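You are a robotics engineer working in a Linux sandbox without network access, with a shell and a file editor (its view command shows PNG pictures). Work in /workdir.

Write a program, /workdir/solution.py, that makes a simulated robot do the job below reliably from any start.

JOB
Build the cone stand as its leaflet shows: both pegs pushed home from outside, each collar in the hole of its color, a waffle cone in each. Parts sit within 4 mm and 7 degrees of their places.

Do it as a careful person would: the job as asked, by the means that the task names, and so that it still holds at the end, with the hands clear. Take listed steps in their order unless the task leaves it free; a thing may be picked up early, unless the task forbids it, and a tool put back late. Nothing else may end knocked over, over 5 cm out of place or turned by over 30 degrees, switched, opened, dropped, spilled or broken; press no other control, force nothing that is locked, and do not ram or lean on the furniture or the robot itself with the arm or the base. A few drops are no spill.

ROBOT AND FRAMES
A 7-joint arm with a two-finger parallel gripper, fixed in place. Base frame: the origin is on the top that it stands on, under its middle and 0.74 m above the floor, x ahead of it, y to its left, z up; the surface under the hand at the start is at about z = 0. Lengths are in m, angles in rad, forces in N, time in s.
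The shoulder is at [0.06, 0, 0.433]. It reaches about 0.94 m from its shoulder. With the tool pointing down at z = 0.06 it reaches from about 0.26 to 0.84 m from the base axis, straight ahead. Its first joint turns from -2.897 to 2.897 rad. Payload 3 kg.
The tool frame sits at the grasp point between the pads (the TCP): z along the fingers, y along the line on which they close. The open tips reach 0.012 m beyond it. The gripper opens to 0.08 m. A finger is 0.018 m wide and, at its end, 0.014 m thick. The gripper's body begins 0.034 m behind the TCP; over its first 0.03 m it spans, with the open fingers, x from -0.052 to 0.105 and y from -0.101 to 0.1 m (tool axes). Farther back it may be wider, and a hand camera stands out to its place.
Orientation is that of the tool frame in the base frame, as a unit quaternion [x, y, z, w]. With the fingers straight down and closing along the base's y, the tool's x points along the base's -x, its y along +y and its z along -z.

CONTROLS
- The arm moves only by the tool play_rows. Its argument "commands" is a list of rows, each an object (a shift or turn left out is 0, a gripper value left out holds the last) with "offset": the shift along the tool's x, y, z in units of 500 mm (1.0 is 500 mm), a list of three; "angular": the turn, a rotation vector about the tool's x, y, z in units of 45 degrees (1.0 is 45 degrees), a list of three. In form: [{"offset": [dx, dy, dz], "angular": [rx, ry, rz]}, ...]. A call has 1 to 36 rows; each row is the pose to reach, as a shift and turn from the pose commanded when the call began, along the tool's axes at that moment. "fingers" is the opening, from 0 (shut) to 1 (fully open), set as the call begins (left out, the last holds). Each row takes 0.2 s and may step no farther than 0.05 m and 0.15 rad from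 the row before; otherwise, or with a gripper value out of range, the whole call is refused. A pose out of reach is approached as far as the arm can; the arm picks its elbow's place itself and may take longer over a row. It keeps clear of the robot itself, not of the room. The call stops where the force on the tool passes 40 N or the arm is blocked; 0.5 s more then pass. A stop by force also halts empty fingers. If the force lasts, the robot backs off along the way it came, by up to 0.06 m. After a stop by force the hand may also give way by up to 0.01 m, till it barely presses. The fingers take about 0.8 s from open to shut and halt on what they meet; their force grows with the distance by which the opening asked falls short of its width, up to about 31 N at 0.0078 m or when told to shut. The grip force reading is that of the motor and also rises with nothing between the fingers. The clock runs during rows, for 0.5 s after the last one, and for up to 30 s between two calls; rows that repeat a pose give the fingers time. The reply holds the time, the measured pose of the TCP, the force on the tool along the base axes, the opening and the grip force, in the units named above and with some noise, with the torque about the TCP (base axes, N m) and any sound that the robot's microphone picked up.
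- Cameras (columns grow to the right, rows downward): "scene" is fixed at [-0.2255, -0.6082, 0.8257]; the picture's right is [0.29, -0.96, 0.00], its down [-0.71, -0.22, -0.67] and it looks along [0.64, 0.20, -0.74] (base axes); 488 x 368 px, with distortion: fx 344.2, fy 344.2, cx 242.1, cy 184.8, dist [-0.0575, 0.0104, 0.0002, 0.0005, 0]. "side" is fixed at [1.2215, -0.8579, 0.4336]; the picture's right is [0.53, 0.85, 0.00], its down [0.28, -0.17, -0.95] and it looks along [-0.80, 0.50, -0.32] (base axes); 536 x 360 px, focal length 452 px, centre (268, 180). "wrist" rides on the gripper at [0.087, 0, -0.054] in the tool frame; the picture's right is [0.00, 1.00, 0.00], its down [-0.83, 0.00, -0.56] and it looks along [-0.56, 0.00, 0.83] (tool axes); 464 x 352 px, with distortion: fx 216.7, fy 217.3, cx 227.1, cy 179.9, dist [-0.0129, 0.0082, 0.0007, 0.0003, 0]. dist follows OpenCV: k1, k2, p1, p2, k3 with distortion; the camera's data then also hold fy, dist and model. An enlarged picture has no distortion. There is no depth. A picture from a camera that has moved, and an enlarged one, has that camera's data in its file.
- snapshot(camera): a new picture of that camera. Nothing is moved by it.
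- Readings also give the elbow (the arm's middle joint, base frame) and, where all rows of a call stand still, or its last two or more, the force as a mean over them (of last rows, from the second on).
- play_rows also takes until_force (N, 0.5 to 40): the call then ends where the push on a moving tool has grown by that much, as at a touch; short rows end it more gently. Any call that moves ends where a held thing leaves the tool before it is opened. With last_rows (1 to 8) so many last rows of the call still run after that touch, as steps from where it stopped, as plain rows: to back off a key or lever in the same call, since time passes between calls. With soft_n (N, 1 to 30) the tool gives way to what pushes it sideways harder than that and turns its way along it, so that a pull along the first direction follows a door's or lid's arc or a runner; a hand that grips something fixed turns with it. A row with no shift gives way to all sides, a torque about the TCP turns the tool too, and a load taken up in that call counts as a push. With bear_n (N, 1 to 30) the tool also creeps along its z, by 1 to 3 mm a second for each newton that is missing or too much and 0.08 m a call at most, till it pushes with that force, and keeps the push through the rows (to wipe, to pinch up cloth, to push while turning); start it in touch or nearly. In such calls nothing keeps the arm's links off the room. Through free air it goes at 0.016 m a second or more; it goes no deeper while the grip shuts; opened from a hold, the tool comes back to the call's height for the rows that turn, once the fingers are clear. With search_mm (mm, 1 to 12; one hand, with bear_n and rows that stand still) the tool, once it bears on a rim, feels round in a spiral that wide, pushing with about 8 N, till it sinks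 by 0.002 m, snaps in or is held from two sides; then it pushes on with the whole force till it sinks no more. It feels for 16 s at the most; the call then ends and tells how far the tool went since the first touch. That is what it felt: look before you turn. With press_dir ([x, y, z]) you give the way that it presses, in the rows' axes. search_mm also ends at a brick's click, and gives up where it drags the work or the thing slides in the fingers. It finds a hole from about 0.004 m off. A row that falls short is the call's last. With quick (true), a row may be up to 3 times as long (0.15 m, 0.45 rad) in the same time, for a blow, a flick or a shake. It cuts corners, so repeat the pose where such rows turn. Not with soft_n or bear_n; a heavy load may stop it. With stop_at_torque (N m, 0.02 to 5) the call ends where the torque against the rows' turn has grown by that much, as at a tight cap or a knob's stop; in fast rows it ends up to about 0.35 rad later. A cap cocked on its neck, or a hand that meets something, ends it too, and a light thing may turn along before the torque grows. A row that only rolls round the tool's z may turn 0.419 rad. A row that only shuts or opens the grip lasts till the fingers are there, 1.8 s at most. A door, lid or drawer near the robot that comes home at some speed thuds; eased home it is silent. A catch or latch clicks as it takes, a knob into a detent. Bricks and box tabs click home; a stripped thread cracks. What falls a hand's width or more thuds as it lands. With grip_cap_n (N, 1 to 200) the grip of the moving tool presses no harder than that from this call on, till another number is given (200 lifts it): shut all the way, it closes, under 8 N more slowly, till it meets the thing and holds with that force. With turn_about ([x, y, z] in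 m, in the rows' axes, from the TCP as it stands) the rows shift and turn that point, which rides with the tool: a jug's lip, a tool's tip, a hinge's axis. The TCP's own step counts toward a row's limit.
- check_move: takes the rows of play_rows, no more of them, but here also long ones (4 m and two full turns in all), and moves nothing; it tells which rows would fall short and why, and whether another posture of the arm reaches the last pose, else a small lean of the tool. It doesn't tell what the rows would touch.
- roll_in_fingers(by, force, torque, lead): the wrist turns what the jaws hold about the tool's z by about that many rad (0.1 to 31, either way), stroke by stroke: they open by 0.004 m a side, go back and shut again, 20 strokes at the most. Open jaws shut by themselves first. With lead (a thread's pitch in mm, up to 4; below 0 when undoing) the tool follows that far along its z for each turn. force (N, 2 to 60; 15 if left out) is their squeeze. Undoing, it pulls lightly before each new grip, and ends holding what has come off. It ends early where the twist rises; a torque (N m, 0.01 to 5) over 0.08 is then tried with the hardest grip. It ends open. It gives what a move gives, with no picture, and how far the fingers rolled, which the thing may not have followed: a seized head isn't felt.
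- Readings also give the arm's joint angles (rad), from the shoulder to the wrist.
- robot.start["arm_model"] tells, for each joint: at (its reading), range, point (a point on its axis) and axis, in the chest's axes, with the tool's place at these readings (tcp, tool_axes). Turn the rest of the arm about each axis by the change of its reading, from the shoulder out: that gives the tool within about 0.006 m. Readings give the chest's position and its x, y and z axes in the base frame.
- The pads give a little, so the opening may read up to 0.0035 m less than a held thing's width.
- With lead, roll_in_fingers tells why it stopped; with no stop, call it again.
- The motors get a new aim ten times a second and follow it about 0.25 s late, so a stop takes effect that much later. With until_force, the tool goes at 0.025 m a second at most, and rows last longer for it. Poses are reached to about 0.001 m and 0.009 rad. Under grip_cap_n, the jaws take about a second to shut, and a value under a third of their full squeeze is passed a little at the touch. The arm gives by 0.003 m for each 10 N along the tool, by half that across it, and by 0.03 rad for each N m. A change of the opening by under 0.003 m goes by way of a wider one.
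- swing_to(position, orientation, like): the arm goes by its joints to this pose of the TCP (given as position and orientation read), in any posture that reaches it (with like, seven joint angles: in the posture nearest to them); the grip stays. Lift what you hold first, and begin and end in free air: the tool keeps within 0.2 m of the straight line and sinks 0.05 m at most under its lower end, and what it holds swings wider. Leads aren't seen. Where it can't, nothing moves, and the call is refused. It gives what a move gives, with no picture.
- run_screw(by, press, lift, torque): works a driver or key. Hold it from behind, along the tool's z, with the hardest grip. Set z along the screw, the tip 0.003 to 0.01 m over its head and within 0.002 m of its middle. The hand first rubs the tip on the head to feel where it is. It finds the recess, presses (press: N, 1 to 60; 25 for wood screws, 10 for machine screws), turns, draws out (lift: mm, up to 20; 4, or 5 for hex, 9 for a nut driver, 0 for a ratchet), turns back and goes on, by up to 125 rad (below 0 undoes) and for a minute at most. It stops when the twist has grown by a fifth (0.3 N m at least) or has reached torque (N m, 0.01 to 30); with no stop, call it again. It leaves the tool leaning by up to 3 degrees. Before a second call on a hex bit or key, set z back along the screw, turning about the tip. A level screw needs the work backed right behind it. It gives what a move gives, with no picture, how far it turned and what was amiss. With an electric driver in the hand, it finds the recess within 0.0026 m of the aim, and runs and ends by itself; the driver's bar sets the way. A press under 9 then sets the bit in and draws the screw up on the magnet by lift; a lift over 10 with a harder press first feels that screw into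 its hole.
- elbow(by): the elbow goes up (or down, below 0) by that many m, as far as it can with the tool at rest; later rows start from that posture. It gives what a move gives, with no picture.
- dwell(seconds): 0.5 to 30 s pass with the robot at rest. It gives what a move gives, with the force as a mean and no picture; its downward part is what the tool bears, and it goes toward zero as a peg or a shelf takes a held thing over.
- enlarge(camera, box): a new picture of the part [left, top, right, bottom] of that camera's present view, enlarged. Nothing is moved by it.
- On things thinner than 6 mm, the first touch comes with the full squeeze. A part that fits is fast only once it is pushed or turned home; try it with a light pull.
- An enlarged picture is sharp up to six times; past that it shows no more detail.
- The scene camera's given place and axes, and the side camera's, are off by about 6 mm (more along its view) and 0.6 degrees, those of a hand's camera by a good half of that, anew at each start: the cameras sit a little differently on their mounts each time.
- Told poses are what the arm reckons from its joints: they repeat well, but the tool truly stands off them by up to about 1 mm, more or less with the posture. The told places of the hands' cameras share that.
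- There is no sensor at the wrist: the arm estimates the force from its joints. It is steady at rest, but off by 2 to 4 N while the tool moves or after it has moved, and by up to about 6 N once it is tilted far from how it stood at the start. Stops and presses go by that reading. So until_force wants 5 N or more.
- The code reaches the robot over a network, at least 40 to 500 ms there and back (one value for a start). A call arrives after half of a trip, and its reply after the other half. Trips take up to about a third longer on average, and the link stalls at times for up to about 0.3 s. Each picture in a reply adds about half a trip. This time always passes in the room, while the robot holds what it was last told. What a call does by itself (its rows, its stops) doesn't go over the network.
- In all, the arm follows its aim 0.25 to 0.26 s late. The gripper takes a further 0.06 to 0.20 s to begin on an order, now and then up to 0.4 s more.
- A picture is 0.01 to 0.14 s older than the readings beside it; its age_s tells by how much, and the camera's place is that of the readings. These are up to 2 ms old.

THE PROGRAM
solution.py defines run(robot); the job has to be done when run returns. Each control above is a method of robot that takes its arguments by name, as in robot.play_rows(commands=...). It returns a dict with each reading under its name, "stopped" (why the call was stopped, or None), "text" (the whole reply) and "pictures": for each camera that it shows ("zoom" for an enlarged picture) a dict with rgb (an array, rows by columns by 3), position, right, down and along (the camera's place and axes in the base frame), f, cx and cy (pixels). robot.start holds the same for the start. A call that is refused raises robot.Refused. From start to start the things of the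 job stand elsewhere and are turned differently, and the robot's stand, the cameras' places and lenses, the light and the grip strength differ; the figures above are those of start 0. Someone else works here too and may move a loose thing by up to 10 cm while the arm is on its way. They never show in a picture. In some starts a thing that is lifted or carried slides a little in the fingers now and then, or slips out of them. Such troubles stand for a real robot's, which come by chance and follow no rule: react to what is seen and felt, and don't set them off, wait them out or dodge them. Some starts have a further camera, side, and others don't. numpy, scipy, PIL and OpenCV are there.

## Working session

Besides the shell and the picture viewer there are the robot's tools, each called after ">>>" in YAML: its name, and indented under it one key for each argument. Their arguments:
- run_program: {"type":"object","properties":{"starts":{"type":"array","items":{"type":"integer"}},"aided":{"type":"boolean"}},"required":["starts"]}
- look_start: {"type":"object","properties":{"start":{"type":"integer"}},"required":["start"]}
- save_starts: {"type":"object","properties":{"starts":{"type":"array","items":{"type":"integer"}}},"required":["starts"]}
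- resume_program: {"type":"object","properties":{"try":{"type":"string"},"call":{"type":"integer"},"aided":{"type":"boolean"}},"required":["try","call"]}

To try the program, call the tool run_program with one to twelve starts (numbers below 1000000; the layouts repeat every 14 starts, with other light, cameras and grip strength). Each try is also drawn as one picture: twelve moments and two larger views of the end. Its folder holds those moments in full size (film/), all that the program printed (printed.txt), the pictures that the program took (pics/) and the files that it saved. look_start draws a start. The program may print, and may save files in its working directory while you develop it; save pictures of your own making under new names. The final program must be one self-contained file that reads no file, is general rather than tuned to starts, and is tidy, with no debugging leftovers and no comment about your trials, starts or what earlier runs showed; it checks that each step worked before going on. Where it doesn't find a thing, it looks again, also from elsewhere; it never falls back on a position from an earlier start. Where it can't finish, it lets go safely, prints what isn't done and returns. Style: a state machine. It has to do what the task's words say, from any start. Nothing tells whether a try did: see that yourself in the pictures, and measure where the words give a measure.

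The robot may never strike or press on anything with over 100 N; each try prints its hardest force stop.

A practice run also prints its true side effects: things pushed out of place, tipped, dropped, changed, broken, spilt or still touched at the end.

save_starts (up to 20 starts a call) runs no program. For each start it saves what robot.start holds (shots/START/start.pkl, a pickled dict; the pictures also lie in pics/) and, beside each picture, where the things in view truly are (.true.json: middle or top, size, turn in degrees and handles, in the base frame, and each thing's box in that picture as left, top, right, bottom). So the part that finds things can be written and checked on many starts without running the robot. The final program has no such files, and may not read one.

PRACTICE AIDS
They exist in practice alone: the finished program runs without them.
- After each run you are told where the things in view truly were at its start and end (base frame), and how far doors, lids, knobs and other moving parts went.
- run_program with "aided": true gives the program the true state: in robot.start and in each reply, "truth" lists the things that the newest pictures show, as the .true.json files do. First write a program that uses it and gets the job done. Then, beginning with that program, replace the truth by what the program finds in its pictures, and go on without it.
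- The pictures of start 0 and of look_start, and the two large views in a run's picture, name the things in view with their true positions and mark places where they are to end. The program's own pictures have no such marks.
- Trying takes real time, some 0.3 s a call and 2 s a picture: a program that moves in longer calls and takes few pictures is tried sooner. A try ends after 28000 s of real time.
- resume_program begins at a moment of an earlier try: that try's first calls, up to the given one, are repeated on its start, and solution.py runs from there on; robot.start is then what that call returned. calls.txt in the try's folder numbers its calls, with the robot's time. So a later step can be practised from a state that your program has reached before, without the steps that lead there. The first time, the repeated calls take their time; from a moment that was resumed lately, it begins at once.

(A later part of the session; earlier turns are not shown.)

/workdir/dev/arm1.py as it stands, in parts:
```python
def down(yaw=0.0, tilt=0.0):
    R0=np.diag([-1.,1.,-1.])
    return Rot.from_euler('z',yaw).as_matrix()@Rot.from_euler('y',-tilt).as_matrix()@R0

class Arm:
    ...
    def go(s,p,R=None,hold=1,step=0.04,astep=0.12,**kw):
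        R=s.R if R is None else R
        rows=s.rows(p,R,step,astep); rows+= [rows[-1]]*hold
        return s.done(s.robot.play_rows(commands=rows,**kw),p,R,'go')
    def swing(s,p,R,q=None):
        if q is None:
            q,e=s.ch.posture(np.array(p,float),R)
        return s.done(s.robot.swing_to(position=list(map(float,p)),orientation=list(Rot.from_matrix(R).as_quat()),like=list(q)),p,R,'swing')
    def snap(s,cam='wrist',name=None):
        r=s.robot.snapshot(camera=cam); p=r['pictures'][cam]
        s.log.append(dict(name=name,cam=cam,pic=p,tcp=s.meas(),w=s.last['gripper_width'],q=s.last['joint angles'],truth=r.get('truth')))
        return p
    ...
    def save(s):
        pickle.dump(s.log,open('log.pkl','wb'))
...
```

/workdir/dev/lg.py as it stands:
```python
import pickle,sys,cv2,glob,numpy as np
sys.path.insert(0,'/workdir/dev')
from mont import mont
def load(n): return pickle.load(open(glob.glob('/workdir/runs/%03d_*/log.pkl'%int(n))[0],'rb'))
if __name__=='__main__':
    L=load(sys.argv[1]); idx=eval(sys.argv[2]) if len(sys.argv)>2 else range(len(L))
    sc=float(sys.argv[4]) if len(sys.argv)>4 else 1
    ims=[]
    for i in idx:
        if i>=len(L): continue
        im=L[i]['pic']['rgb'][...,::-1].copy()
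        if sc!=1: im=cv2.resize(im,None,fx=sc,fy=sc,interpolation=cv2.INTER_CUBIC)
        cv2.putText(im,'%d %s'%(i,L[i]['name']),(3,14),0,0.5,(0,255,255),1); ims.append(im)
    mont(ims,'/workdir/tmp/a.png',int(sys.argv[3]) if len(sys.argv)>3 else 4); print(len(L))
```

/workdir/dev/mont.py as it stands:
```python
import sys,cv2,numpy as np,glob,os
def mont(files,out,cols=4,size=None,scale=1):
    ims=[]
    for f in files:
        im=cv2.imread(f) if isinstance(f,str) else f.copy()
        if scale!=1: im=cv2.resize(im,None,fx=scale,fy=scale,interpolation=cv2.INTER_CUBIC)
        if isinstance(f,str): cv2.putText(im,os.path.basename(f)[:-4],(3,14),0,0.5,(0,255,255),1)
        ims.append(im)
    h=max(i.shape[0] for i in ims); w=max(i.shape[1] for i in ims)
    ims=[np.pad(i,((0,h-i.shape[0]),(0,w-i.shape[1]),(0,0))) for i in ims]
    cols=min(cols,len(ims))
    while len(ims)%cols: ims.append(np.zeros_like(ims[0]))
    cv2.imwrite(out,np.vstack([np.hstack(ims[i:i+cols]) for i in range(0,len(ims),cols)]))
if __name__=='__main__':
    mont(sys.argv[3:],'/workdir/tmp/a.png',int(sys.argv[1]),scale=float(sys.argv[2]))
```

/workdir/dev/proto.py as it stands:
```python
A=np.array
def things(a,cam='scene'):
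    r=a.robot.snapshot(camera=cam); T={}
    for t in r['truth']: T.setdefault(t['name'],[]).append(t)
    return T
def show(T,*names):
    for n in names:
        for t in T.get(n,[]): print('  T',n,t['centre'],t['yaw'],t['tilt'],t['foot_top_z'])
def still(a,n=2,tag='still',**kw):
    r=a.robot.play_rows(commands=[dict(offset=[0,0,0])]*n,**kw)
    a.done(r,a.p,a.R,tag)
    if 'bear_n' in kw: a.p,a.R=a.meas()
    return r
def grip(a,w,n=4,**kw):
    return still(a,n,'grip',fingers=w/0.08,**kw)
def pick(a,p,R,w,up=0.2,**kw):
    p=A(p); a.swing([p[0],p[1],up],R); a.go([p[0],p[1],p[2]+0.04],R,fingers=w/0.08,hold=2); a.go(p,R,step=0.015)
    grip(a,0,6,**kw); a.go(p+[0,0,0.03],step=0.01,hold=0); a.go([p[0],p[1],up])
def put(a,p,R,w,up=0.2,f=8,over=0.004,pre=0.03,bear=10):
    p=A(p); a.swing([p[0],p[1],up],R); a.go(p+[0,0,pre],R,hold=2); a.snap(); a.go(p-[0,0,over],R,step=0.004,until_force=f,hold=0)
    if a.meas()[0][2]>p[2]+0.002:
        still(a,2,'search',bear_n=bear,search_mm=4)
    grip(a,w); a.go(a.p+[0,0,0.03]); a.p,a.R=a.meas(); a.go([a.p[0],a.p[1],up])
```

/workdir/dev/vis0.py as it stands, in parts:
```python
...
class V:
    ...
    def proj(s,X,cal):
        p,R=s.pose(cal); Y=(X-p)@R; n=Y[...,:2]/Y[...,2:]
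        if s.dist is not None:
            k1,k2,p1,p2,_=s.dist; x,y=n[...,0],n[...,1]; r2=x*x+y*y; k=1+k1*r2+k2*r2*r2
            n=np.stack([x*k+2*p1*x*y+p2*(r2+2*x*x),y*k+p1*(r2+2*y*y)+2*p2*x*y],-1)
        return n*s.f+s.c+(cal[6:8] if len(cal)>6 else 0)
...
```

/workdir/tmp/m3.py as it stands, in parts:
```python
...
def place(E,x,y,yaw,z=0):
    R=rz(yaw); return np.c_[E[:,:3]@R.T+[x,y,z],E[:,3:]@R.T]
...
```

```bash
cd /workdir; head -22 runs/012_start0/printed.txt | cut -c1-210; python3 dev/lg.py 12 'range(6)' 3 1.2
```

```text
grip [ 0.046 -0.482  0.024] e [-0.3  0.   0.5] [ 0.2  0.1 -0.1] F [-0.2, -1.1, -0.4] w 0.0154 31.0 t 147.2 
still [ 0.3166 -0.2904  0.1285] e [0.4 0.2 0. ] [ 0.1 -0.1 -0.1] F [-0.2, -1.6, 1.8] w 0.0154 30.7 t 161.4 
grip [ 0.3166 -0.2904  0.1285] e [0.4 0.3 0. ] [ 0.1 -0.1 -0.1] F [-0.1, -1.5, 1.6] w 0.0404 0.0 t 163.4 
grip [ 0.138 -0.482  0.024] e [-0.3 -0.1  0.3] [-0.2  0.1  0.2] F [-0.7, -1.3, -0.7] w 0.0154 30.7 t 172.8 
still [ 0.6186 -0.2904  0.1285] e [ 0.3 -0.1  0.2] [-0.1  0.   0. ] F [-0.9, -1.8, -2.4] w 0.0154 31.4 t 187.3 
grip [ 0.6186 -0.2904  0.1285] e [ 0.3 -0.1  0.1] [-0.1  0.   0. ] F [-1.2, -1.8, -2.7] w 0.0404 0.0 t 189.3 
  T locking peg [0.325, -0.291, 0.123] 0.0 0 [0.114, 0.132]
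  T locking peg [0.61, -0.291, 0.123] -180.0 0 [0.114, 0.132]
  T slate foot [0.467, -0.29, 0.012] 0.0 0 [0.0, 0.024]
  T upright [0.328, -0.291, 0.071] 0.0 0 [0.006, 0.136]
  T upright [0.607, -0.291, 0.071] 0.0 0 [0.006, 0.136]
  T cone rack [0.467, -0.291, 0.11] 0.0 0 [0.106, 0.114]
go [ 0.704  -0.467   0.0715] e [ 0.8 -0.7 22.1] [-0.  -0.6  0. ] F [-1.6, -1.7, 2.5] w 0.0724 0.0 t 199.8 ['out of reach, approached as far as the arm can: row 4 (row 4: the arm is stretched; short by 0.02 m an
go [ 0.704  -0.467   0.0315] e [ 4.2 -2.8 55.4] [-0.2 -2.5  0.3] F [-2.4, 0.1, 10.6] w 0.0724 0.0 t 201.0 ['out of reach, approached as far as the arm can: row 2 (row 2: the arm is stretched; short by 0.013 m a
grip [ 0.7082 -0.4698  0.0869] e [-0.8  0.5 -0.5] [-0.1  0.4 -0.2] F [-2.1, 0.4, 10.3] w 0.0 22.1 t 203.6 
go [ 0.704  -0.467   0.0615] e [ 4.1 -2.9  7.9] [-0.6 -1.9 -0.3] F [4.5, -1.6, 19.8] w 0.0 22.4 t 205.0 
go [ 0.704 -0.467  0.2  ] e [ -2.1   6.2 -14.9] [ 0.6  4.3 -0.1] F [0.2, -0.1, -0.3] w 0.0 21.7 t 207.0 
grip [ 0.4366 -0.2904  0.1235] e [0. 0. 0.] [ 0.  -0.1  0.1] F [0.1, -1.5, -1.1] w 0.0192 0.0 t 222.4 
go [ 0.704  -0.383   0.0715] e [ 2.3  0.7 62.5] [ 0.2 -0.  -0.2] F [-0.4, -1.7, 0.3] w 0.0178 0.1 t 232.4 ['stops so far: 1, the hardest at 40 N', 'stopped in row 4: the force on the tool passed its limit at 40
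go [ 0.704  -0.383   0.0315] e [ 4.9 -4.9 89.1] [-0.3 -0.6 -0.3] F [-2.5, -1.5, 1.6] w 0.0166 0.0 t 233.9 ['stops so far: 2, the hardest at 40 N', 'stopped in row 4: the force on the tool passed its limit at 40
grip [ 0.7089 -0.3879  0.1206] e [-0.4 -0.2 -1. ] [ 0.1  0.1 -0.1] F [-1.1, -0.3, -0.9] w 0.0 24.4 t 236.2 ['stops so far: 2, the hardest at 40 N']
go [ 0.704  -0.383   0.0615] e [ 6.2 -9.1 45.1] [-0.  -0.8 -0.3] F [-0.5, -0.8, 4.6] w 0.0 23.8 t 238.3 ['stops so far: 3, the hardest at 56 N', 'stopped in row 6: the force on the tool passed its limit at 56 N
10
```

View /workdir/tmp/a.png

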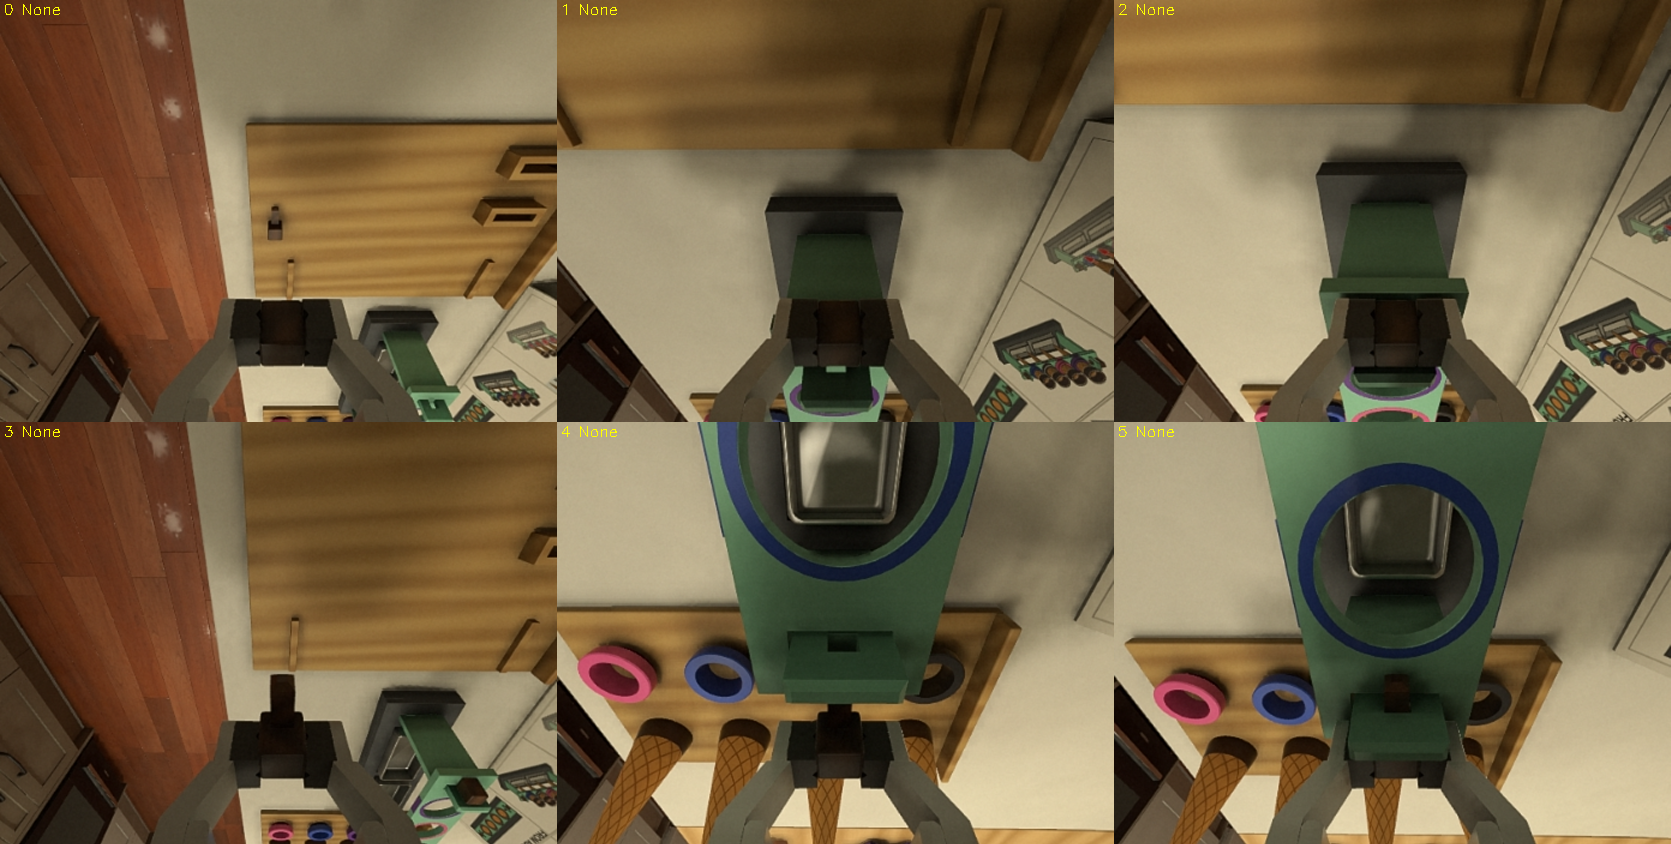

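```bash
cd /workdir; cat > dev/r.py <<'E'
def run(robot):
    a=Arm(robot); rad=np.radians
    try:
        a.go([a.p[0],a.p[1],max(0.36,a.p[2]+0.05)])
        T=things(a); C=sorted(T['waffle cone'],key=lambda t:t['centre'][1])
        c=A(C[2]['centre']); az=np.arctan2(c[1],c[0]-0.06); R=down(az,rad(50)); p=A([c[0],c[1],0.13-0.042])
        a.swing(p+[0,0,0.2],R); a.go(p+[0,0,0.06],fingers=0.05/0.08,hold=2); a.snap(); a.go(p,step=0.015); a.snap()
        grip(a,0,8,grip_cap_n=6); a.snap(); a.go(p+[0,0,0.03],step=0.01); a.go(p+[0,0,0.17]); a.snap()
        show(things(a),'waffle cone')
        R=down(rad(45),rad(50-97)); p=A([0.40,-0.43,0.25]); a.swing(p,R); a.snap()
        show(things(a),'waffle cone')
        p[2]=0.05; a.go(p); a.snap(); p[2]=0.0175; a.go(p,step=0.006); a.snap(); a.snap('side')
        grip(a,0.05); a.snap(); a.go(p+[0,0,0.15]); a.snap()
        show(things(a,'wrist'),'waffle cone')
        robot.dwell(seconds=3); T=things(a,'wrist'); show(T,'waffle cone'); print(T['waffle cone'])
    finally: a.save()
E
cat dev/kin.py dev/arm1.py dev/proto.py dev/r.py > solution.py
```

```text
(no output)
```

>>> run_program:
  starts: [0]
  aided: true

```text
start 0: the program ran to its end; ended at 37 s after 28 calls; force stops 0; side effects: none; picture: runs/013_start0/film.png
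truly, at the start (base frame, m): slate foot middle [0.467, -0.29, 0.012], turned 0.0 degrees; drip dish middle [0.097, -0.322, 0.021], turned 0.0 degrees; upright middle [0.057, -0.232, 0.076], turned 0.0 degrees; locking peg middle [0.059, -0.482, 0.019], turned 0.0 degrees; drip dish middle [0.097, -0.407, 0.021], turned 0.0 degrees; upright middle [0.112, -0.232, 0.076], turned 0.0 degrees; locking peg middle [0.125, -0.482, 0.019], turned 180.0 degrees; cone rack middle [0.222, -0.343, 0.022], turned 90.0 degrees; cone collar middle [0.704, -0.467, 0.019], turned 0.0 degrees; waffle cone middle [0.798, -0.467, 0.07], turned 0.0 degrees; cone collar middle [0.704, -0.383, 0.019], turned 0.0 degrees; waffle cone middle [0.798, -0.383, 0.07], turned 0.0 degrees; cone collar middle [0.704, -0.299, 0.019], turned 0.0 degrees; waffle cone middle [0.798, -0.299, 0.07], turned 0.0 degrees; cone collar middle [0.704, -0.215, 0.019], turned 0.0 degrees; waffle cone middle [0.798, -0.215, 0.07], turned 0.0 degrees
truly, at the end (base frame, m): slate foot middle [0.467, -0.29, 0.012], turned 0.0 degrees; drip dish middle [0.097, -0.322, 0.021], turned 0.0 degrees; upright middle [0.057, -0.232, 0.076], turned 0.0 degrees; locking peg middle [0.059, -0.482, 0.019], turned 0.0 degrees; drip dish middle [0.097, -0.407, 0.021], turned 0.0 degrees; upright middle [0.112, -0.232, 0.076], turned 0.0 degrees; locking peg middle [0.125, -0.482, 0.019], turned 180.0 degrees; cone rack middle [0.222, -0.343, 0.022], turned 90.0 degrees; cone collar middle [0.704, -0.467, 0.019], turned 0.0 degrees; waffle cone middle [0.798, -0.467, 0.07], turned 0.0 degrees; cone collar middle [0.704, -0.383, 0.019], turned 0.0 degrees; waffle cone middle [0.798, -0.383, 0.07], turned 0.0 degrees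; cone collar middle [0.704, -0.299, 0.019], turned 0.0 degrees; waffle cone middle [0.384, -0.444, 0.014], turned 160.0 degrees; cone collar middle [0.704, -0.215, 0.019], turned 0.0 degrees; waffle cone middle [0.819, -0.223, 0.07], turned -4.0 degrees
grip [ 0.798 -0.299  0.088] e [ 0.2 -0.1  0.3] [-0.  -0.2  0.2] F [0.6, -3.2, -0.7] w 0.0256 6.7 t 13.1 
  T waffle cone [0.798, -0.467, 0.07] 0.0 0 [0.01, 0.13]
  T waffle cone [0.798, -0.383, 0.07] 0.0 0 [0.01, 0.13]
  T waffle cone [0.798, -0.3, 0.239] 0.0 0 [0.179, 0.299]
  T waffle cone [0.819, -0.223, 0.07] -4.0 0 [0.01, 0.13]
  T waffle cone [0.798, -0.467, 0.07] 0.0 0 [0.01, 0.13]
  T waffle cone [0.798, -0.383, 0.07] 0.0 0 [0.01, 0.13]
  T waffle cone [0.387, -0.442, 0.252] 151.0 97 [0.213, 0.291]
  T waffle cone [0.819, -0.223, 0.07] -4.0 0 [0.01, 0.13]
grip [ 0.4    -0.43    0.0175] e [-0.4 -0.5  0.3] [-0.  -0.2 -0.1] F [-1.6, -2.4, -2.1] w 0.0496 0.1 t 29.4 
  T waffle cone [0.798, -0.467, 0.07] 0.0 0 [0.01, 0.13]
  T waffle cone [0.798, -0.383, 0.07] 0.0 0 [0.01, 0.13]
  T waffle cone [0.384, -0.444, 0.014] 160.0 101 [-0.029, 0.058]
  T waffle cone [0.819, -0.223, 0.07] -4.0 0 [0.01, 0.13]
  T waffle cone [0.798, -0.467, 0.07] 0.0 0 [0.01, 0.13]
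  T waffle cone [0.798, -0.383, 0.07] 0.0 0 [0.01, 0.13]
  T waffle cone [0.384, -0.444, 0.014] 160.0 101 [-0.029, 0.058]
  T waffle cone [0.819, -0.223, 0.07] -4.0 0 [0.01, 0.13]
[{'name': 'waffle cone', 'centre': [0.798, -0.467, 0.07], 'size': [0.05, 0.05, 0.12], 'yaw': 0.0, 'tilt': 0, 'foot_top_z': [0.01, 0.13]}, {'name': 'waffle cone', 'centre': [0.798, -0.383, 0.07], 'size': [0.05, 0.05, 0.12], 'yaw': 0.0, 'tilt': 0, 'foot_top_z': [0.01, 0.13]}, {'name': 'waffle cone', 'centre': [0.384, -0.444, 0.014], 'size': [0.05, 0.05, 0.12], 'yaw': 160.0, 'tilt': 101, 'foot_top_z': [-0.029, 0.058]}, {'name': 'waffle cone', 'centre': [0.819, -0.223, 0.07], 'size': [0.05, 0.05, 0.12], 'yaw': -4.0, 'tilt': 0, 'foot_top_z': [0.01, 0.13]}]
```

```bash
cd /workdir; python3 dev/lg.py 13 'range(10)' 4 1
```

```text
10
```

View /workdir/tmp/a.png

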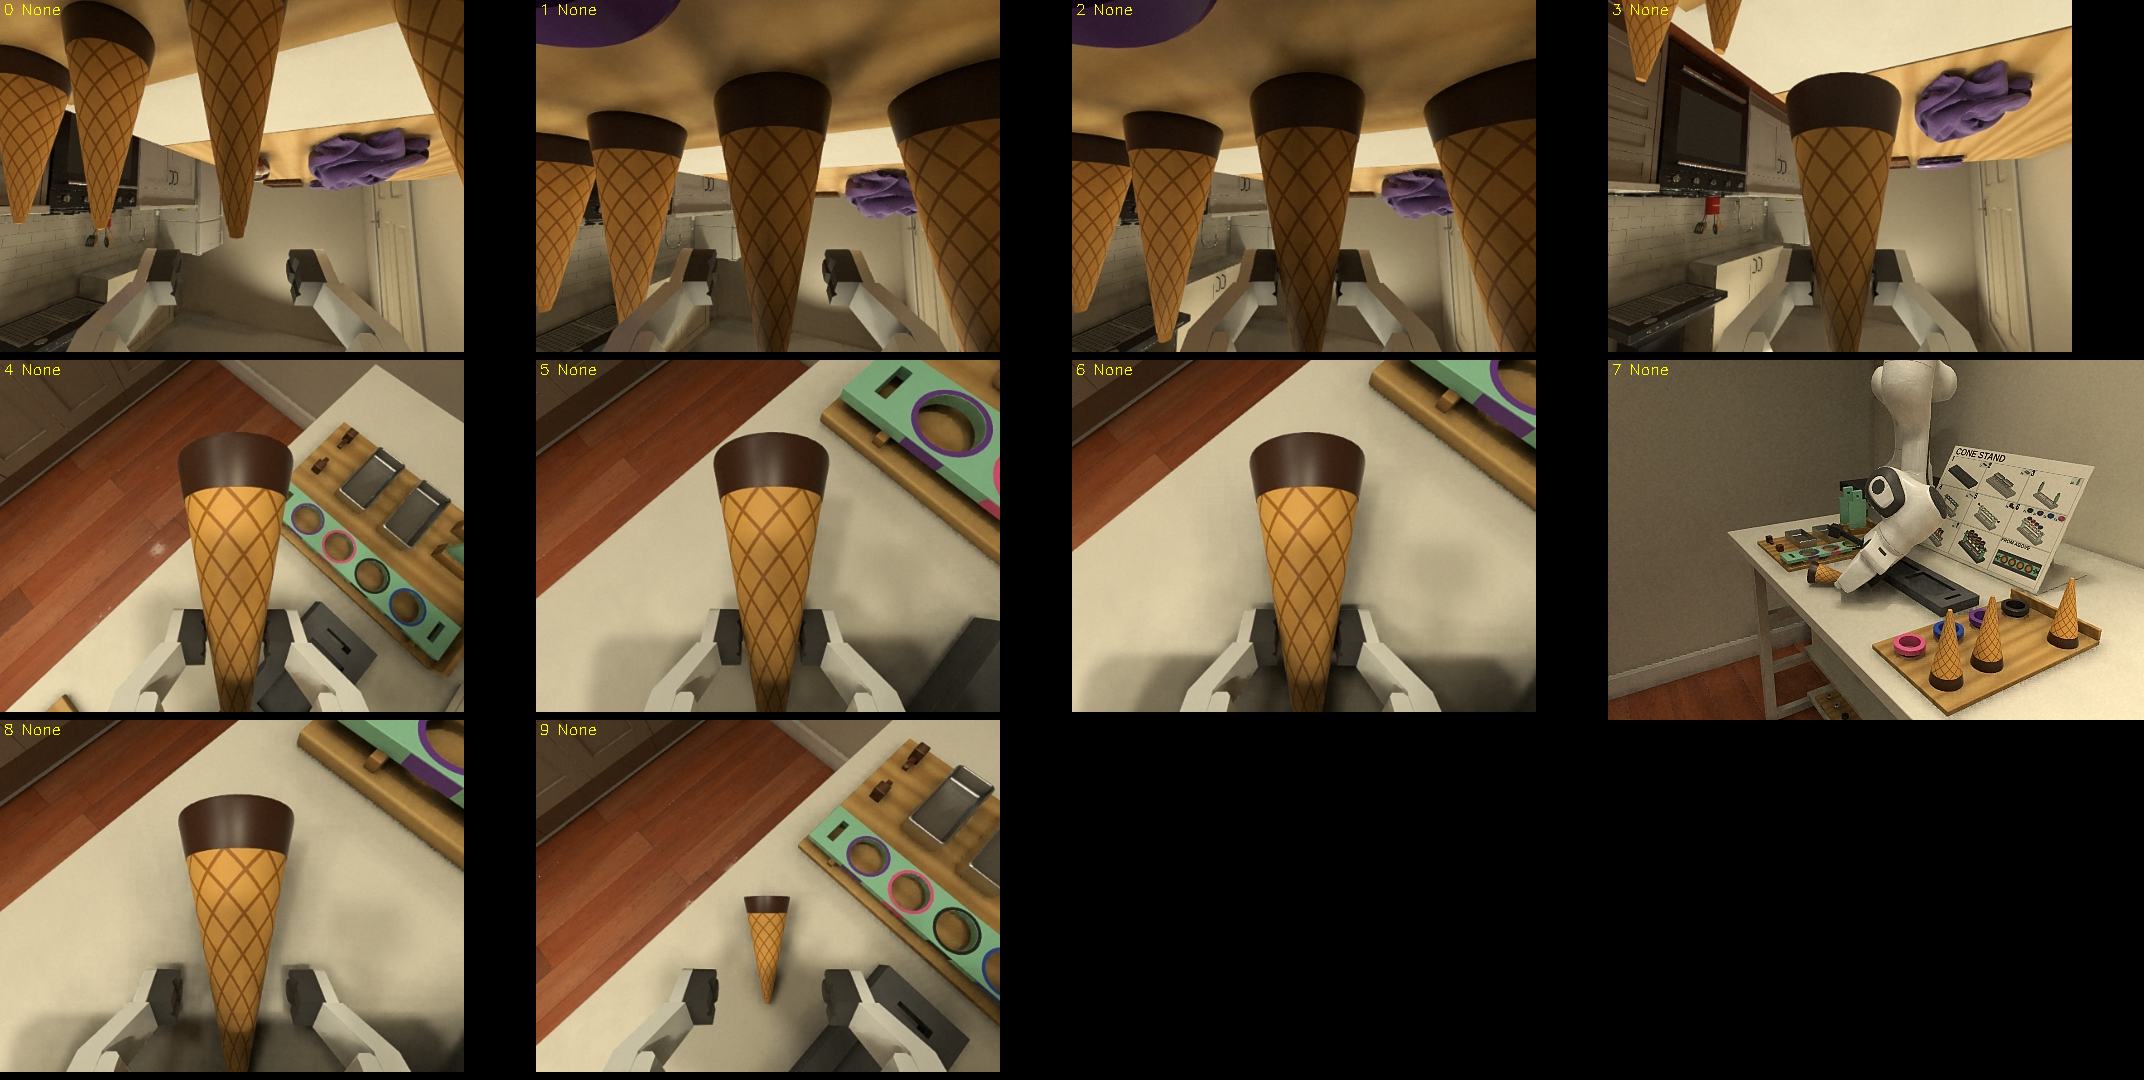

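```bash
cd /workdir; cat > dev/ortho.py <<'E'
import sys,pickle,cv2,numpy as np
sys.path.insert(0,'/workdir/dev')
from vis0 import V
from mont import mont
ims=[]
for s in eval(sys.argv[1]):
    L=pickle.load(open(f'/workdir/runs/008_start{s}/log.pkl','rb'))
    v=V(L[0]['pic']); r=0.0018
    X,Y=np.meshgrid(np.arange(-0.1,1.0,r),np.arange(0.03,-0.58,-r))
    uv=v.proj(np.stack([X,Y,X*0],-1),np.zeros(6)).astype(np.float32)
    im=cv2.remap(v.rgb[...,::-1].copy(),uv[...,0],uv[...,1],cv2.INTER_LINEAR)
    for y in (-0.15,-0.1): cv2.line(im,(0,int((0.03-y)/r)),(12,int((0.03-y)/r)),(0,0,255),1); cv2.line(im,(300,int((0.03-y)/r)),(312,int((0.03-y)/r)),(0,0,255),1)
    cv2.putText(im,str(s),(3,14),0,0.5,(0,255,255),1); ims.append(im)
mont(ims,'/workdir/tmp/a.png',3)
E
python3 dev/ortho.py 'range(12)'
```

```text
(no output)
```

View /workdir/tmp/a.png

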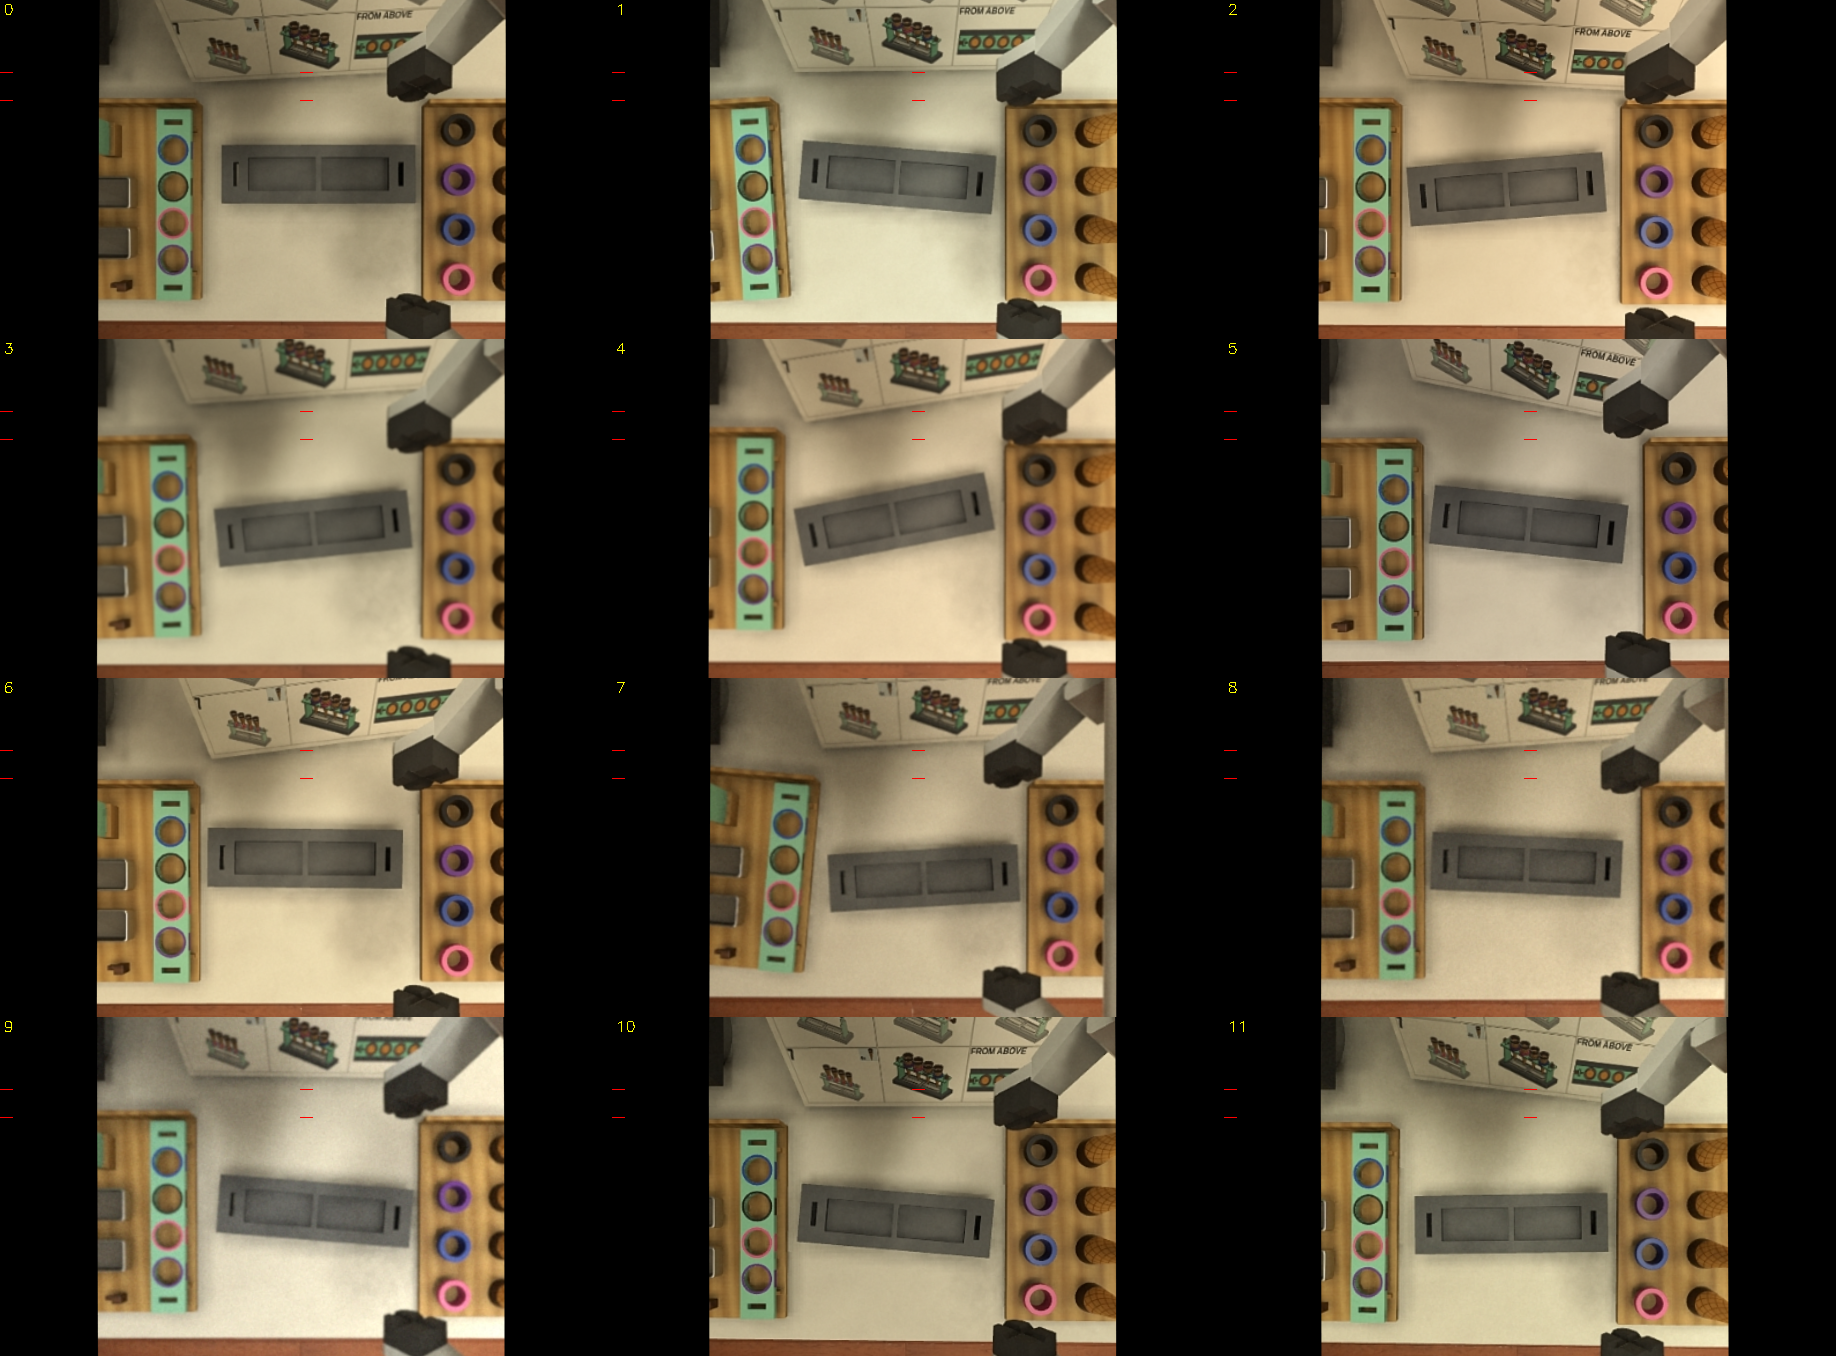

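```bash
mkdir -p /workdir/src; cd /workdir; cat > src/a_head.py <<'E'
"""Builds the cone stand as its leaflet shows.

The parts are found with the wrist camera by fitting their models to the pictures.  Grasps and paths are
planned on a height map of everything that was found.  A state machine (Builder) takes the parts in the
leaflet's order, and looks at each one before it is gripped, in the hand, and again in its place.
Lengths are in m and angles in rad, except in the part models, which are in mm.
"""
import itertools
from collections import namedtuple
from functools import cached_property

import cv2
import numpy as np
from scipy.spatial.transform import Rotation

MM = 1e-3
DEG = np.pi / 180
UP = np.array([0.0, 0.0, 1.0])


class Trouble(Exception):
    """A step did not go as planned."""


# ---------------------------------------------------------------- poses (4 x 4, singly or in stacks)

def pose(at=(0, 0, 0), turn=(0, 0, 0)):
    """The pose with this origin and this rotation vector."""
    at, turn = np.broadcast_arrays(np.asarray(at, float), np.asarray(turn, float))
    result = np.zeros(at.shape[:-1] + (4, 4))
    result[..., :3, :3] = Rotation.from_rotvec(turn.reshape(-1, 3).copy()).as_matrix().reshape(at.shape + (3,))
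    result[..., :3, 3] = at
    result[..., 3, 3] = 1
    return result


def spin(axis, angle):
    """Turns about the x, y or z axis (0, 1 or 2)."""
    return pose(turn=np.multiply.outer(angle, np.eye(3)[axis]))


def from_axes(at, x, y, z):
    result = pose(at)
    result[:3, :3] = Rotation.from_matrix(np.column_stack([x, y, z])).as_matrix()
    return result


def inverse(frame):
    return np.linalg.inv(frame)


def rotvec(frame):
    return Rotation.from_matrix(frame[..., :3, :3]).as_rotvec()


def carry(frame, points):
    """Points given in the frame (or in each of a stack of frames), in the frame's parent."""
    return points @ frame[..., :3, :3].swapaxes(-1, -2) + frame[..., None, :3, 3]


def raised(frame, height):
    return pose(np.multiply.outer(height, UP)) @ frame


def heading(frame):
    return np.arctan2(frame[1, 0], frame[0, 0])


def norm(vectors):
    return np.linalg.norm(vectors, axis=-1)


def span(reach, step):
    """Evenly spaced values from -reach to reach, zero among them."""
    return np.linspace(-reach, reach, 2 * int(np.ceil(reach / step - 1e-9)) + 1)


def grid(*axes):
    return np.stack(np.meshgrid(*axes, indexing='ij'), -1).reshape(-1, len(axes))


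def some(rows, count):
    """At most so many of the rows, taken from all over."""
    return rows[np.sort(np.random.default_rng(0).permutation(len(rows))[:count])]


E
cat > src/b_shapes.py <<'E'
# ---------------------------------------------------------------- models of the parts

AIR, SLATE, STEEL, GREEN, WOOD, BROWN, WAFFLE, PURPLE, PINK, BLACK, BLUE, TABLE = range(12)


class Prism:
    """A prism (in mm) over a rectangle of half sizes a, b with corner radius r, wider at its top by grow."""

    def __init__(self, tint, a, b, bottom, top, x=0, y=0, r=0, grow=0):
        self.tint = tint
        self.middle, self.half = np.array([x, y]) * MM, np.array([a, b]) * MM
        self.bottom, self.top, self.r = bottom * MM, top * MM, r * MM
        self.slope = grow / (top - bottom)
        self.round = a == b == r

    def holds(self, points):
        x, y = (np.abs(points[..., k] - self.middle[k]) - self.half[k] + self.r for k in (0, 1))
        z = points[..., 2]
        outside = np.hypot(np.maximum(x, 0), np.maximum(y, 0)) - self.r if self.r else np.maximum(x, y)
        return (outside <= self.slope * (z - self.bottom)) & (z >= self.bottom) & (z <= self.top)

    def outline(self, z, step):
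        """Points round the prism at this height, and their outward directions."""
        grown = self.slope * (z - self.bottom)
        r = self.r + grown if self.r else 0
        core = self.half + grown - r
        points, angles = [], []
        for side in range(4):
            first, second = (core * [(1, -1), (1, 1), (-1, 1), (-1, -1)][k % 4] for k in (side, side + 1))
            count = int(np.ceil(norm(second - first) / step - 1e-6))
            points += [first + (second - first) * (k + 0.5) / count for k in range(count)]
            angles += [side] * count
            count = int(np.ceil(r * np.pi / 2 / step))
            points += [second] * count
            angles += [side + (k + 0.5) / count for k in range(count)]
        angles = np.array(angles) * np.pi / 2
        outward = np.c_[np.cos(angles), np.sin(angles), 0 * angles]
        return np.c_[np.array(points) + self.middle, 0 * angles + z] + r * outward, outward

    def heights(self, step):
        count = int(np.ceil((self.top - self.bottom) / step))
        return self.bottom + (self.top - self.bottom) * (np.arange(count) + 0.5) / count

    def edges(self, step):
        """Rows of a point and a direction along the prism's edges."""
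        rows = []
        for z in (self.bottom, self.top):
            points, outward = self.outline(z, step)
            rows.append(np.c_[points, np.cross(UP, outward)])
        for corner in grid((-1, 1), (-1, 1)) if not self.r else ():
            z = self.heights(step)
            places = self.middle + corner * (self.half + self.slope * (z[:, None] - self.bottom))
            along = np.r_[corner * self.slope, 1]
            rows.append(np.c_[places, z, np.tile(along / norm(along), (len(z), 1))])
        return np.vstack(rows)

    def contour(self, eye, step):
        """Like edges, for the two lines at which a round prism curves out of sight."""
        off = eye[:2] - self.middle
        cosine = (self.r + self.slope * (eye[2] - self.bottom)) / (norm(off) + 1e-9)
        rows = [np.empty((0, 6))]
        for side in (-1, 1) if self.round and abs(cosine) < 0.97 else ():
            angle = np.arctan2(off[1], off[0]) + side * np.arccos(cosine)
            outward, z = np.array([np.cos(angle), np.sin(angle)]), self.heights(step)
            places = self.middle + np.outer(self.r + self.slope * (z - self.bottom), outward)
            along = np.r_[outward * self.slope, 1]
            rows.append(np.c_[places, z, np.tile(along / norm(along), (len(z), 1))])
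        return np.vstack(rows)

    def skin(self, step):
        """Rows of a point and a direction across the prism's faces."""
        rows = [np.c_[self.outline(z, step)] for z in self.heights(step)]
        for z in (self.bottom, self.top):
            half = self.half + self.slope * (z - self.bottom) - 1e-5
            places = self.middle + grid(span(half[0], step), span(half[1], step))
            points = np.c_[places, np.full(len(places), z)]
            points = points[self.holds(points)]
            rows.append(np.c_[points, np.tile(UP, (len(points), 1))])
        return np.vstack(rows)


def disc(tint, r, bottom, top, x=0, grow=0):
    return Prism(tint, r, r, bottom, top, x=x, r=r, grow=grow)


Pinch = namedtuple('Pinch', 'at heading width opening cost')


class Shape:
    """A solid made of prisms; later ones override earlier ones, and those of AIR cut holes.

    Its origin is the middle of its underside as it sits in the stand.  symmetry counts the turns about z
    that leave it alike, rests are the turns in which it can lie, pinches (in mm) where it can be gripped.
    """

    def __init__(self, name, prisms, step=3, symmetry=1, rests=((0, 0, 0),), pinches=(), squeeze=200):
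        self.name, self.prisms, self.step, self.squeeze = name, prisms, step * MM, squeeze
        self.pinches = pinches
        self.twins = spin(2, np.arange(symmetry) * 2 * np.pi / symmetry)
        self.turns = pose(turn=np.array(rests, float) * DEG)
        solids = [p for p in prisms if p.tint != AIR]
        halves = [p.half + max(p.slope, 0) * (p.top - p.bottom) for p in solids]
        self.low = np.min([np.r_[p.middle - h, p.bottom] for p, h in zip(solids, halves)], 0)
        self.high = np.max([np.r_[p.middle + h, p.top] for p, h in zip(solids, halves)], 0)
        self.middle = (self.low + self.high) / 2
        self.radius = norm(self.high - self.low) / 2
        self.corners = grid(*zip(self.low, self.high))

    def tint_at(self, points):
        tints = np.zeros(points.shape[:-1], int)
        for prism in self.prisms:
            tints[prism.holds(points)] = prism.tint
        return tints

    @cached_property
    def creases(self):
        """The edges of the prisms at which the surface bends or changes colour."""
        edges = np.vstack([p.edges(self.step) for p in self.prisms])
        first = np.cross(edges[:, 3:], np.where(np.abs(edges[:, 5:]) > 0.3, [1.0, 0, 0], UP))
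        first /= norm(first)[:, None]
        second = np.cross(edges[:, 3:], first)
        angles = (np.arange(12)[:, None, None] + 0.4) * np.pi / 6
        tints = self.tint_at(edges[:, :3] + 0.3 * MM * (np.cos(angles) * first + np.sin(angles) * second))
        solid = (tints != AIR).sum(0)
        painted = tints.max(0) != np.where(tints == AIR, TABLE, tints).min(0)
        edges = edges[(solid > 0) & (solid < 12) & ((solid != 6) | painted)]
        return edges[np.sort(np.unique(np.round(edges[:, :3], 4), axis=0, return_index=True)[1])]

    def edges(self, eye):
        return np.vstack([self.creases] + [p.contour(eye, self.step) for p in self.prisms if p.tint != AIR])

    @cached_property
    def skin(self):
        """Rows of a point on the surface and its tint."""
        rows = np.vstack([p.skin(1.4 * MM) for p in self.prisms])
        inner, outer = (self.tint_at(rows[:, :3] + side * 0.2 * MM * rows[:, 3:]) for side in (-1, 1))
        return np.c_[rows[:, :3], inner + outer][(inner == AIR) != (outer == AIR)]

    @cached_property
    def points(self):
        """A thinner cloud of surface points."""
        points = self.skin[:, :3]
        return points[np.unique(np.round(points / (5 * MM)), axis=0, return_index=True)[1]]

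    @cached_property
    def rests(self):
        """The poses in which it can lie with its middle over the origin."""
        middles = carry(self.turns, self.middle[None])[:, 0]
        lowest = carry(self.turns, self.skin[:, :3])[..., 2].min(1)
        return pose(-np.c_[middles[:, :2], lowest]) @ self.turns

    def hides(self, points, eye):
        """Which of the points it keeps from an eye; all in its own frame."""
        rays = eye - points
        rays /= norm(rays)[:, None]
        with np.errstate(divide='ignore', invalid='ignore'):
            walls = (np.array([self.low, self.high])[:, None] - points) / rays
        enter = np.maximum(np.nanmax(walls.min(0), 1), 0.8 * MM)
        leave = np.minimum(np.nanmin(walls.max(0), 1), norm(eye - points))
        hidden = enter < leave
        steps = enter[hidden] + (leave - enter)[hidden] * np.linspace(0.01, 0.99, 36)[:, None] ** 1.6
        hidden[hidden] = self.tint_at(points[hidden] + steps[..., None] * rays[hidden]).any(0)
        return hidden


RECESS_X, SLOT_X = 62, 140
RINGS = {PURPLE: -93, PINK: -31, BLACK: 31, BLUE: 93}
COLOUR_NAMES = {PURPLE: 'purple', PINK: 'pink', BLACK: 'black', BLUE: 'blue'}
BOTH = (-1, 1)

FOOT = Shape('foot', [Prism(SLATE, 165, 50, 0, 24)]
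             + [Prism(AIR, 57.4, 28.4, 16, 25, x=s * RECESS_X) for s in BOTH]
             + [Prism(AIR, 4.6, 20.7, 6, 25, x=s * SLOT_X) for s in BOTH], step=4, symmetry=2)

DISH = Shape('dish', [Prism(STEEL, 56, 27, 0, 22, r=6), Prism(AIR, 53.5, 24.5, 2, 23, r=4)],
             symmetry=2, rests=((0, 0, 0), (180, 0, 0), (90, 0, 0)))

UPRIGHT = Shape('upright', [Prism(GREEN, 2, 18, 0, 2, grow=2), Prism(GREEN, 4, 20, 2, 18),
                            Prism(GREEN, 4, 28, 18, 100), Prism(GREEN, 4, 15, 100, 128),
                            Prism(GREEN, 4, 15, 128, 130, grow=-2), Prism(AIR, 5, 4.6, 108, 117.4)],
                step=2, symmetry=2, rests=((0, 0, 0), (0, 90, 0)))

RACK = Shape('rack', [Prism(GREEN, 162, 29, 0, 8)]
             + [disc(tint, 26.2, 7.5, 8, x=x) for tint, x in RINGS.items()]
             + [disc(AIR, 22.4, -1, 9, x=x) for x in RINGS.values()]
             + [Prism(AIR, 4.9, 15.9, -1, 9, x=s * SLOT_X) for s in BOTH], step=4)

PEG = Shape('peg', [Prism(BROWN, 8, 8, 0, 18, x=-10), Prism(BROWN, 10, 4, 0, 8, x=8)], step=1.2)

COLLARS = {tint: Shape(name + ' collar', [disc(tint, 21.5, 0, 8), disc(tint, 26.5, 8, 18),
                                          disc(AIR, 15.1, -1, 19, grow=3.35)], step=2, symmetry=24)
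           for tint, name in COLOUR_NAMES.items()}

CONE = Shape('cone', [disc(WAFFLE, 3.2, 0, 102, grow=18.9), disc(BROWN, 22.4, 102, 120, grow=3.3),
                      disc(AIR, 3, 10, 121, grow=20.5)],
             step=2, symmetry=24, rests=((0, 180, 0), (0, 79.5, 0)))

PART_TRAY = Shape('tray of stand parts', [Prism(WOOD, 115, 180, 0, 10), Prism(WOOD, 115, 4, 10, 30, y=176)], step=8)
CONE_TRAY = Shape('tray of cones', [Prism(WOOD, 100, 180, 0, 10), Prism(WOOD, 100, 4, 10, 30, y=176)], step=8)


def hand_shape(opening):
    """The gripper and its camera in the tool frame."""
    gap = opening / MM / 2
    return Shape('hand', [Prism(BLACK, 9, 7.25, -8, 12, y=s * (gap + 7.25)) for s in BOTH]
                 + [Prism(BLACK, 10.5, 10.5, -34, -8, y=s * (gap + 14.5)) for s in BOTH]
                 + [Prism(BLACK, 21, 102, -60, -34), Prism(BLACK, 31, 102, -140, -60),
                    Prism(BLACK, 17, 18, -81, -43, x=-36), Prism(BLACK, 19, 15, -83, -47, x=91),
                    Prism(BLACK, 30, 7, -98, -68, x=50), disc(BLACK, 46, -170, -105)])


E
cat > dev/t1.py <<'E'
import time
exec(open('/workdir/src/a_head.py').read()+open('/workdir/src/b_shapes.py').read())
for s in [FOOT,DISH,UPRIGHT,RACK,PEG,COLLARS[PINK],CONE,PART_TRAY]:
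    t=time.time(); print(s.name,len(s.creases),len(s.skin),len(s.points),np.round(s.rests[:,2,3]*1e3,1),round(time.time()-t,2))
E
python3 dev/t1.py; python3 - <<'E'
import pickle,numpy as np
for s in range(0,14,3):
    st=pickle.load(open(f'/workdir/shots/{s}/start.pkl','rb')); p=st['pictures']['wrist']
    from scipy.spatial.transform import Rotation as R
    Rt=R.from_quat(st['orientation']).as_matrix()
    print(s,np.round(Rt.T@(np.array(p['position'])-st['position']),4),np.round(Rt.T@p['along'],4),np.round(Rt.T@p['right'],4),p['f'],p['fy'],p['cx'],p['cy'],p['dist'],p['rgb'].shape,st['position'],list(st['pictures']))
L=pickle.load(open('/workdir/runs/008_start3/log.pkl','rb')); print({k:v for k,v in L[2]['pic'].items() if k!='rgb'})
E
```

```text
foot 752 51132 3942 [0.] 0.13
dish 330 13448 509 [ 0. 22. 27.] 0.04
upright 514 8474 680 [0. 4.] 0.06
rack 592 20538 1610 [0.] 0.08
peg 285 1380 118 [0.] 0.01
pink collar 304 3932 324 [0.] 0.01
cone 252 10794 730 [120.    3.4] 0.04
tray of stand parts 374 98571 7482 [0.] 0.13
0 [ 0.0858  0.0013 -0.0541] [-0.5612 -0.0019  0.8276] [-0.0011  1.      0.0015] 216.7 217.3 227.1 179.9 [-0.0129  0.0082  0.0007  0.0003  0.    ] (352, 464, 3) [0.4877, -0.1167, 0.2494] ['scene', 'wrist', 'side']
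3 [ 0.0852 -0.0001 -0.0541] [-0.5628 -0.0011  0.8266] [-2.e-03  1.e+00  1.e-04] 216.7 217.3 227.1 179.9 [-0.0129  0.0082  0.0007  0.0003  0.    ] (352, 464, 3) [0.1995, -0.4873, 0.3415] ['scene', 'wrist', 'side']
6 [ 0.0882 -0.0006 -0.054 ] [-5.631e-01  8.000e-04  8.264e-01] [ 9.e-04  1.e+00 -3.e-04] 216.7 217.3 227.1 179.9 [-0.0129  0.0082  0.0007  0.0003  0.    ] (352, 464, 3) [0.4185, -0.2456, 0.3419] ['scene', 'wrist', 'side']
9 [ 0.0878 -0.0004 -0.0539] [-5.625e-01 -3.000e-04  8.268e-01] [-4.e-04  1.e+00  0.e+00] 216.7 217.3 227.1 179.9 [-0.0129  0.0082  0.0007  0.0003  0.    ] (352, 464, 3) [0.2279, -0.4282, 0.3167] ['scene', 'wrist', 'side']
12 [ 0.087   0.0011 -0.0538] [-5.617e-01 -2.000e-04  8.274e-01] [-1.3e-03  1.0e+00 -6.0e-04] 216.7 217.3 227.1 179.9 [-0.0129  0.0082  0.0007  0.0003  0.    ] (352, 464, 3) [0.4828, -0.1994, 0.283] ['scene', 'wrist', 'side']
{'position': array([ 0.1521, -0.3602,  0.4204]), 'right': array([ 0.003 ,  1.    , -0.0019]), 'down': array([ 1.    , -0.003 , -0.0044]), 'along': array([-0.0044, -0.0019, -1.    ]), 'f': 403.4, 'cx': 231.3, 'cy': 177.2, 'age_s': 0.035}
```

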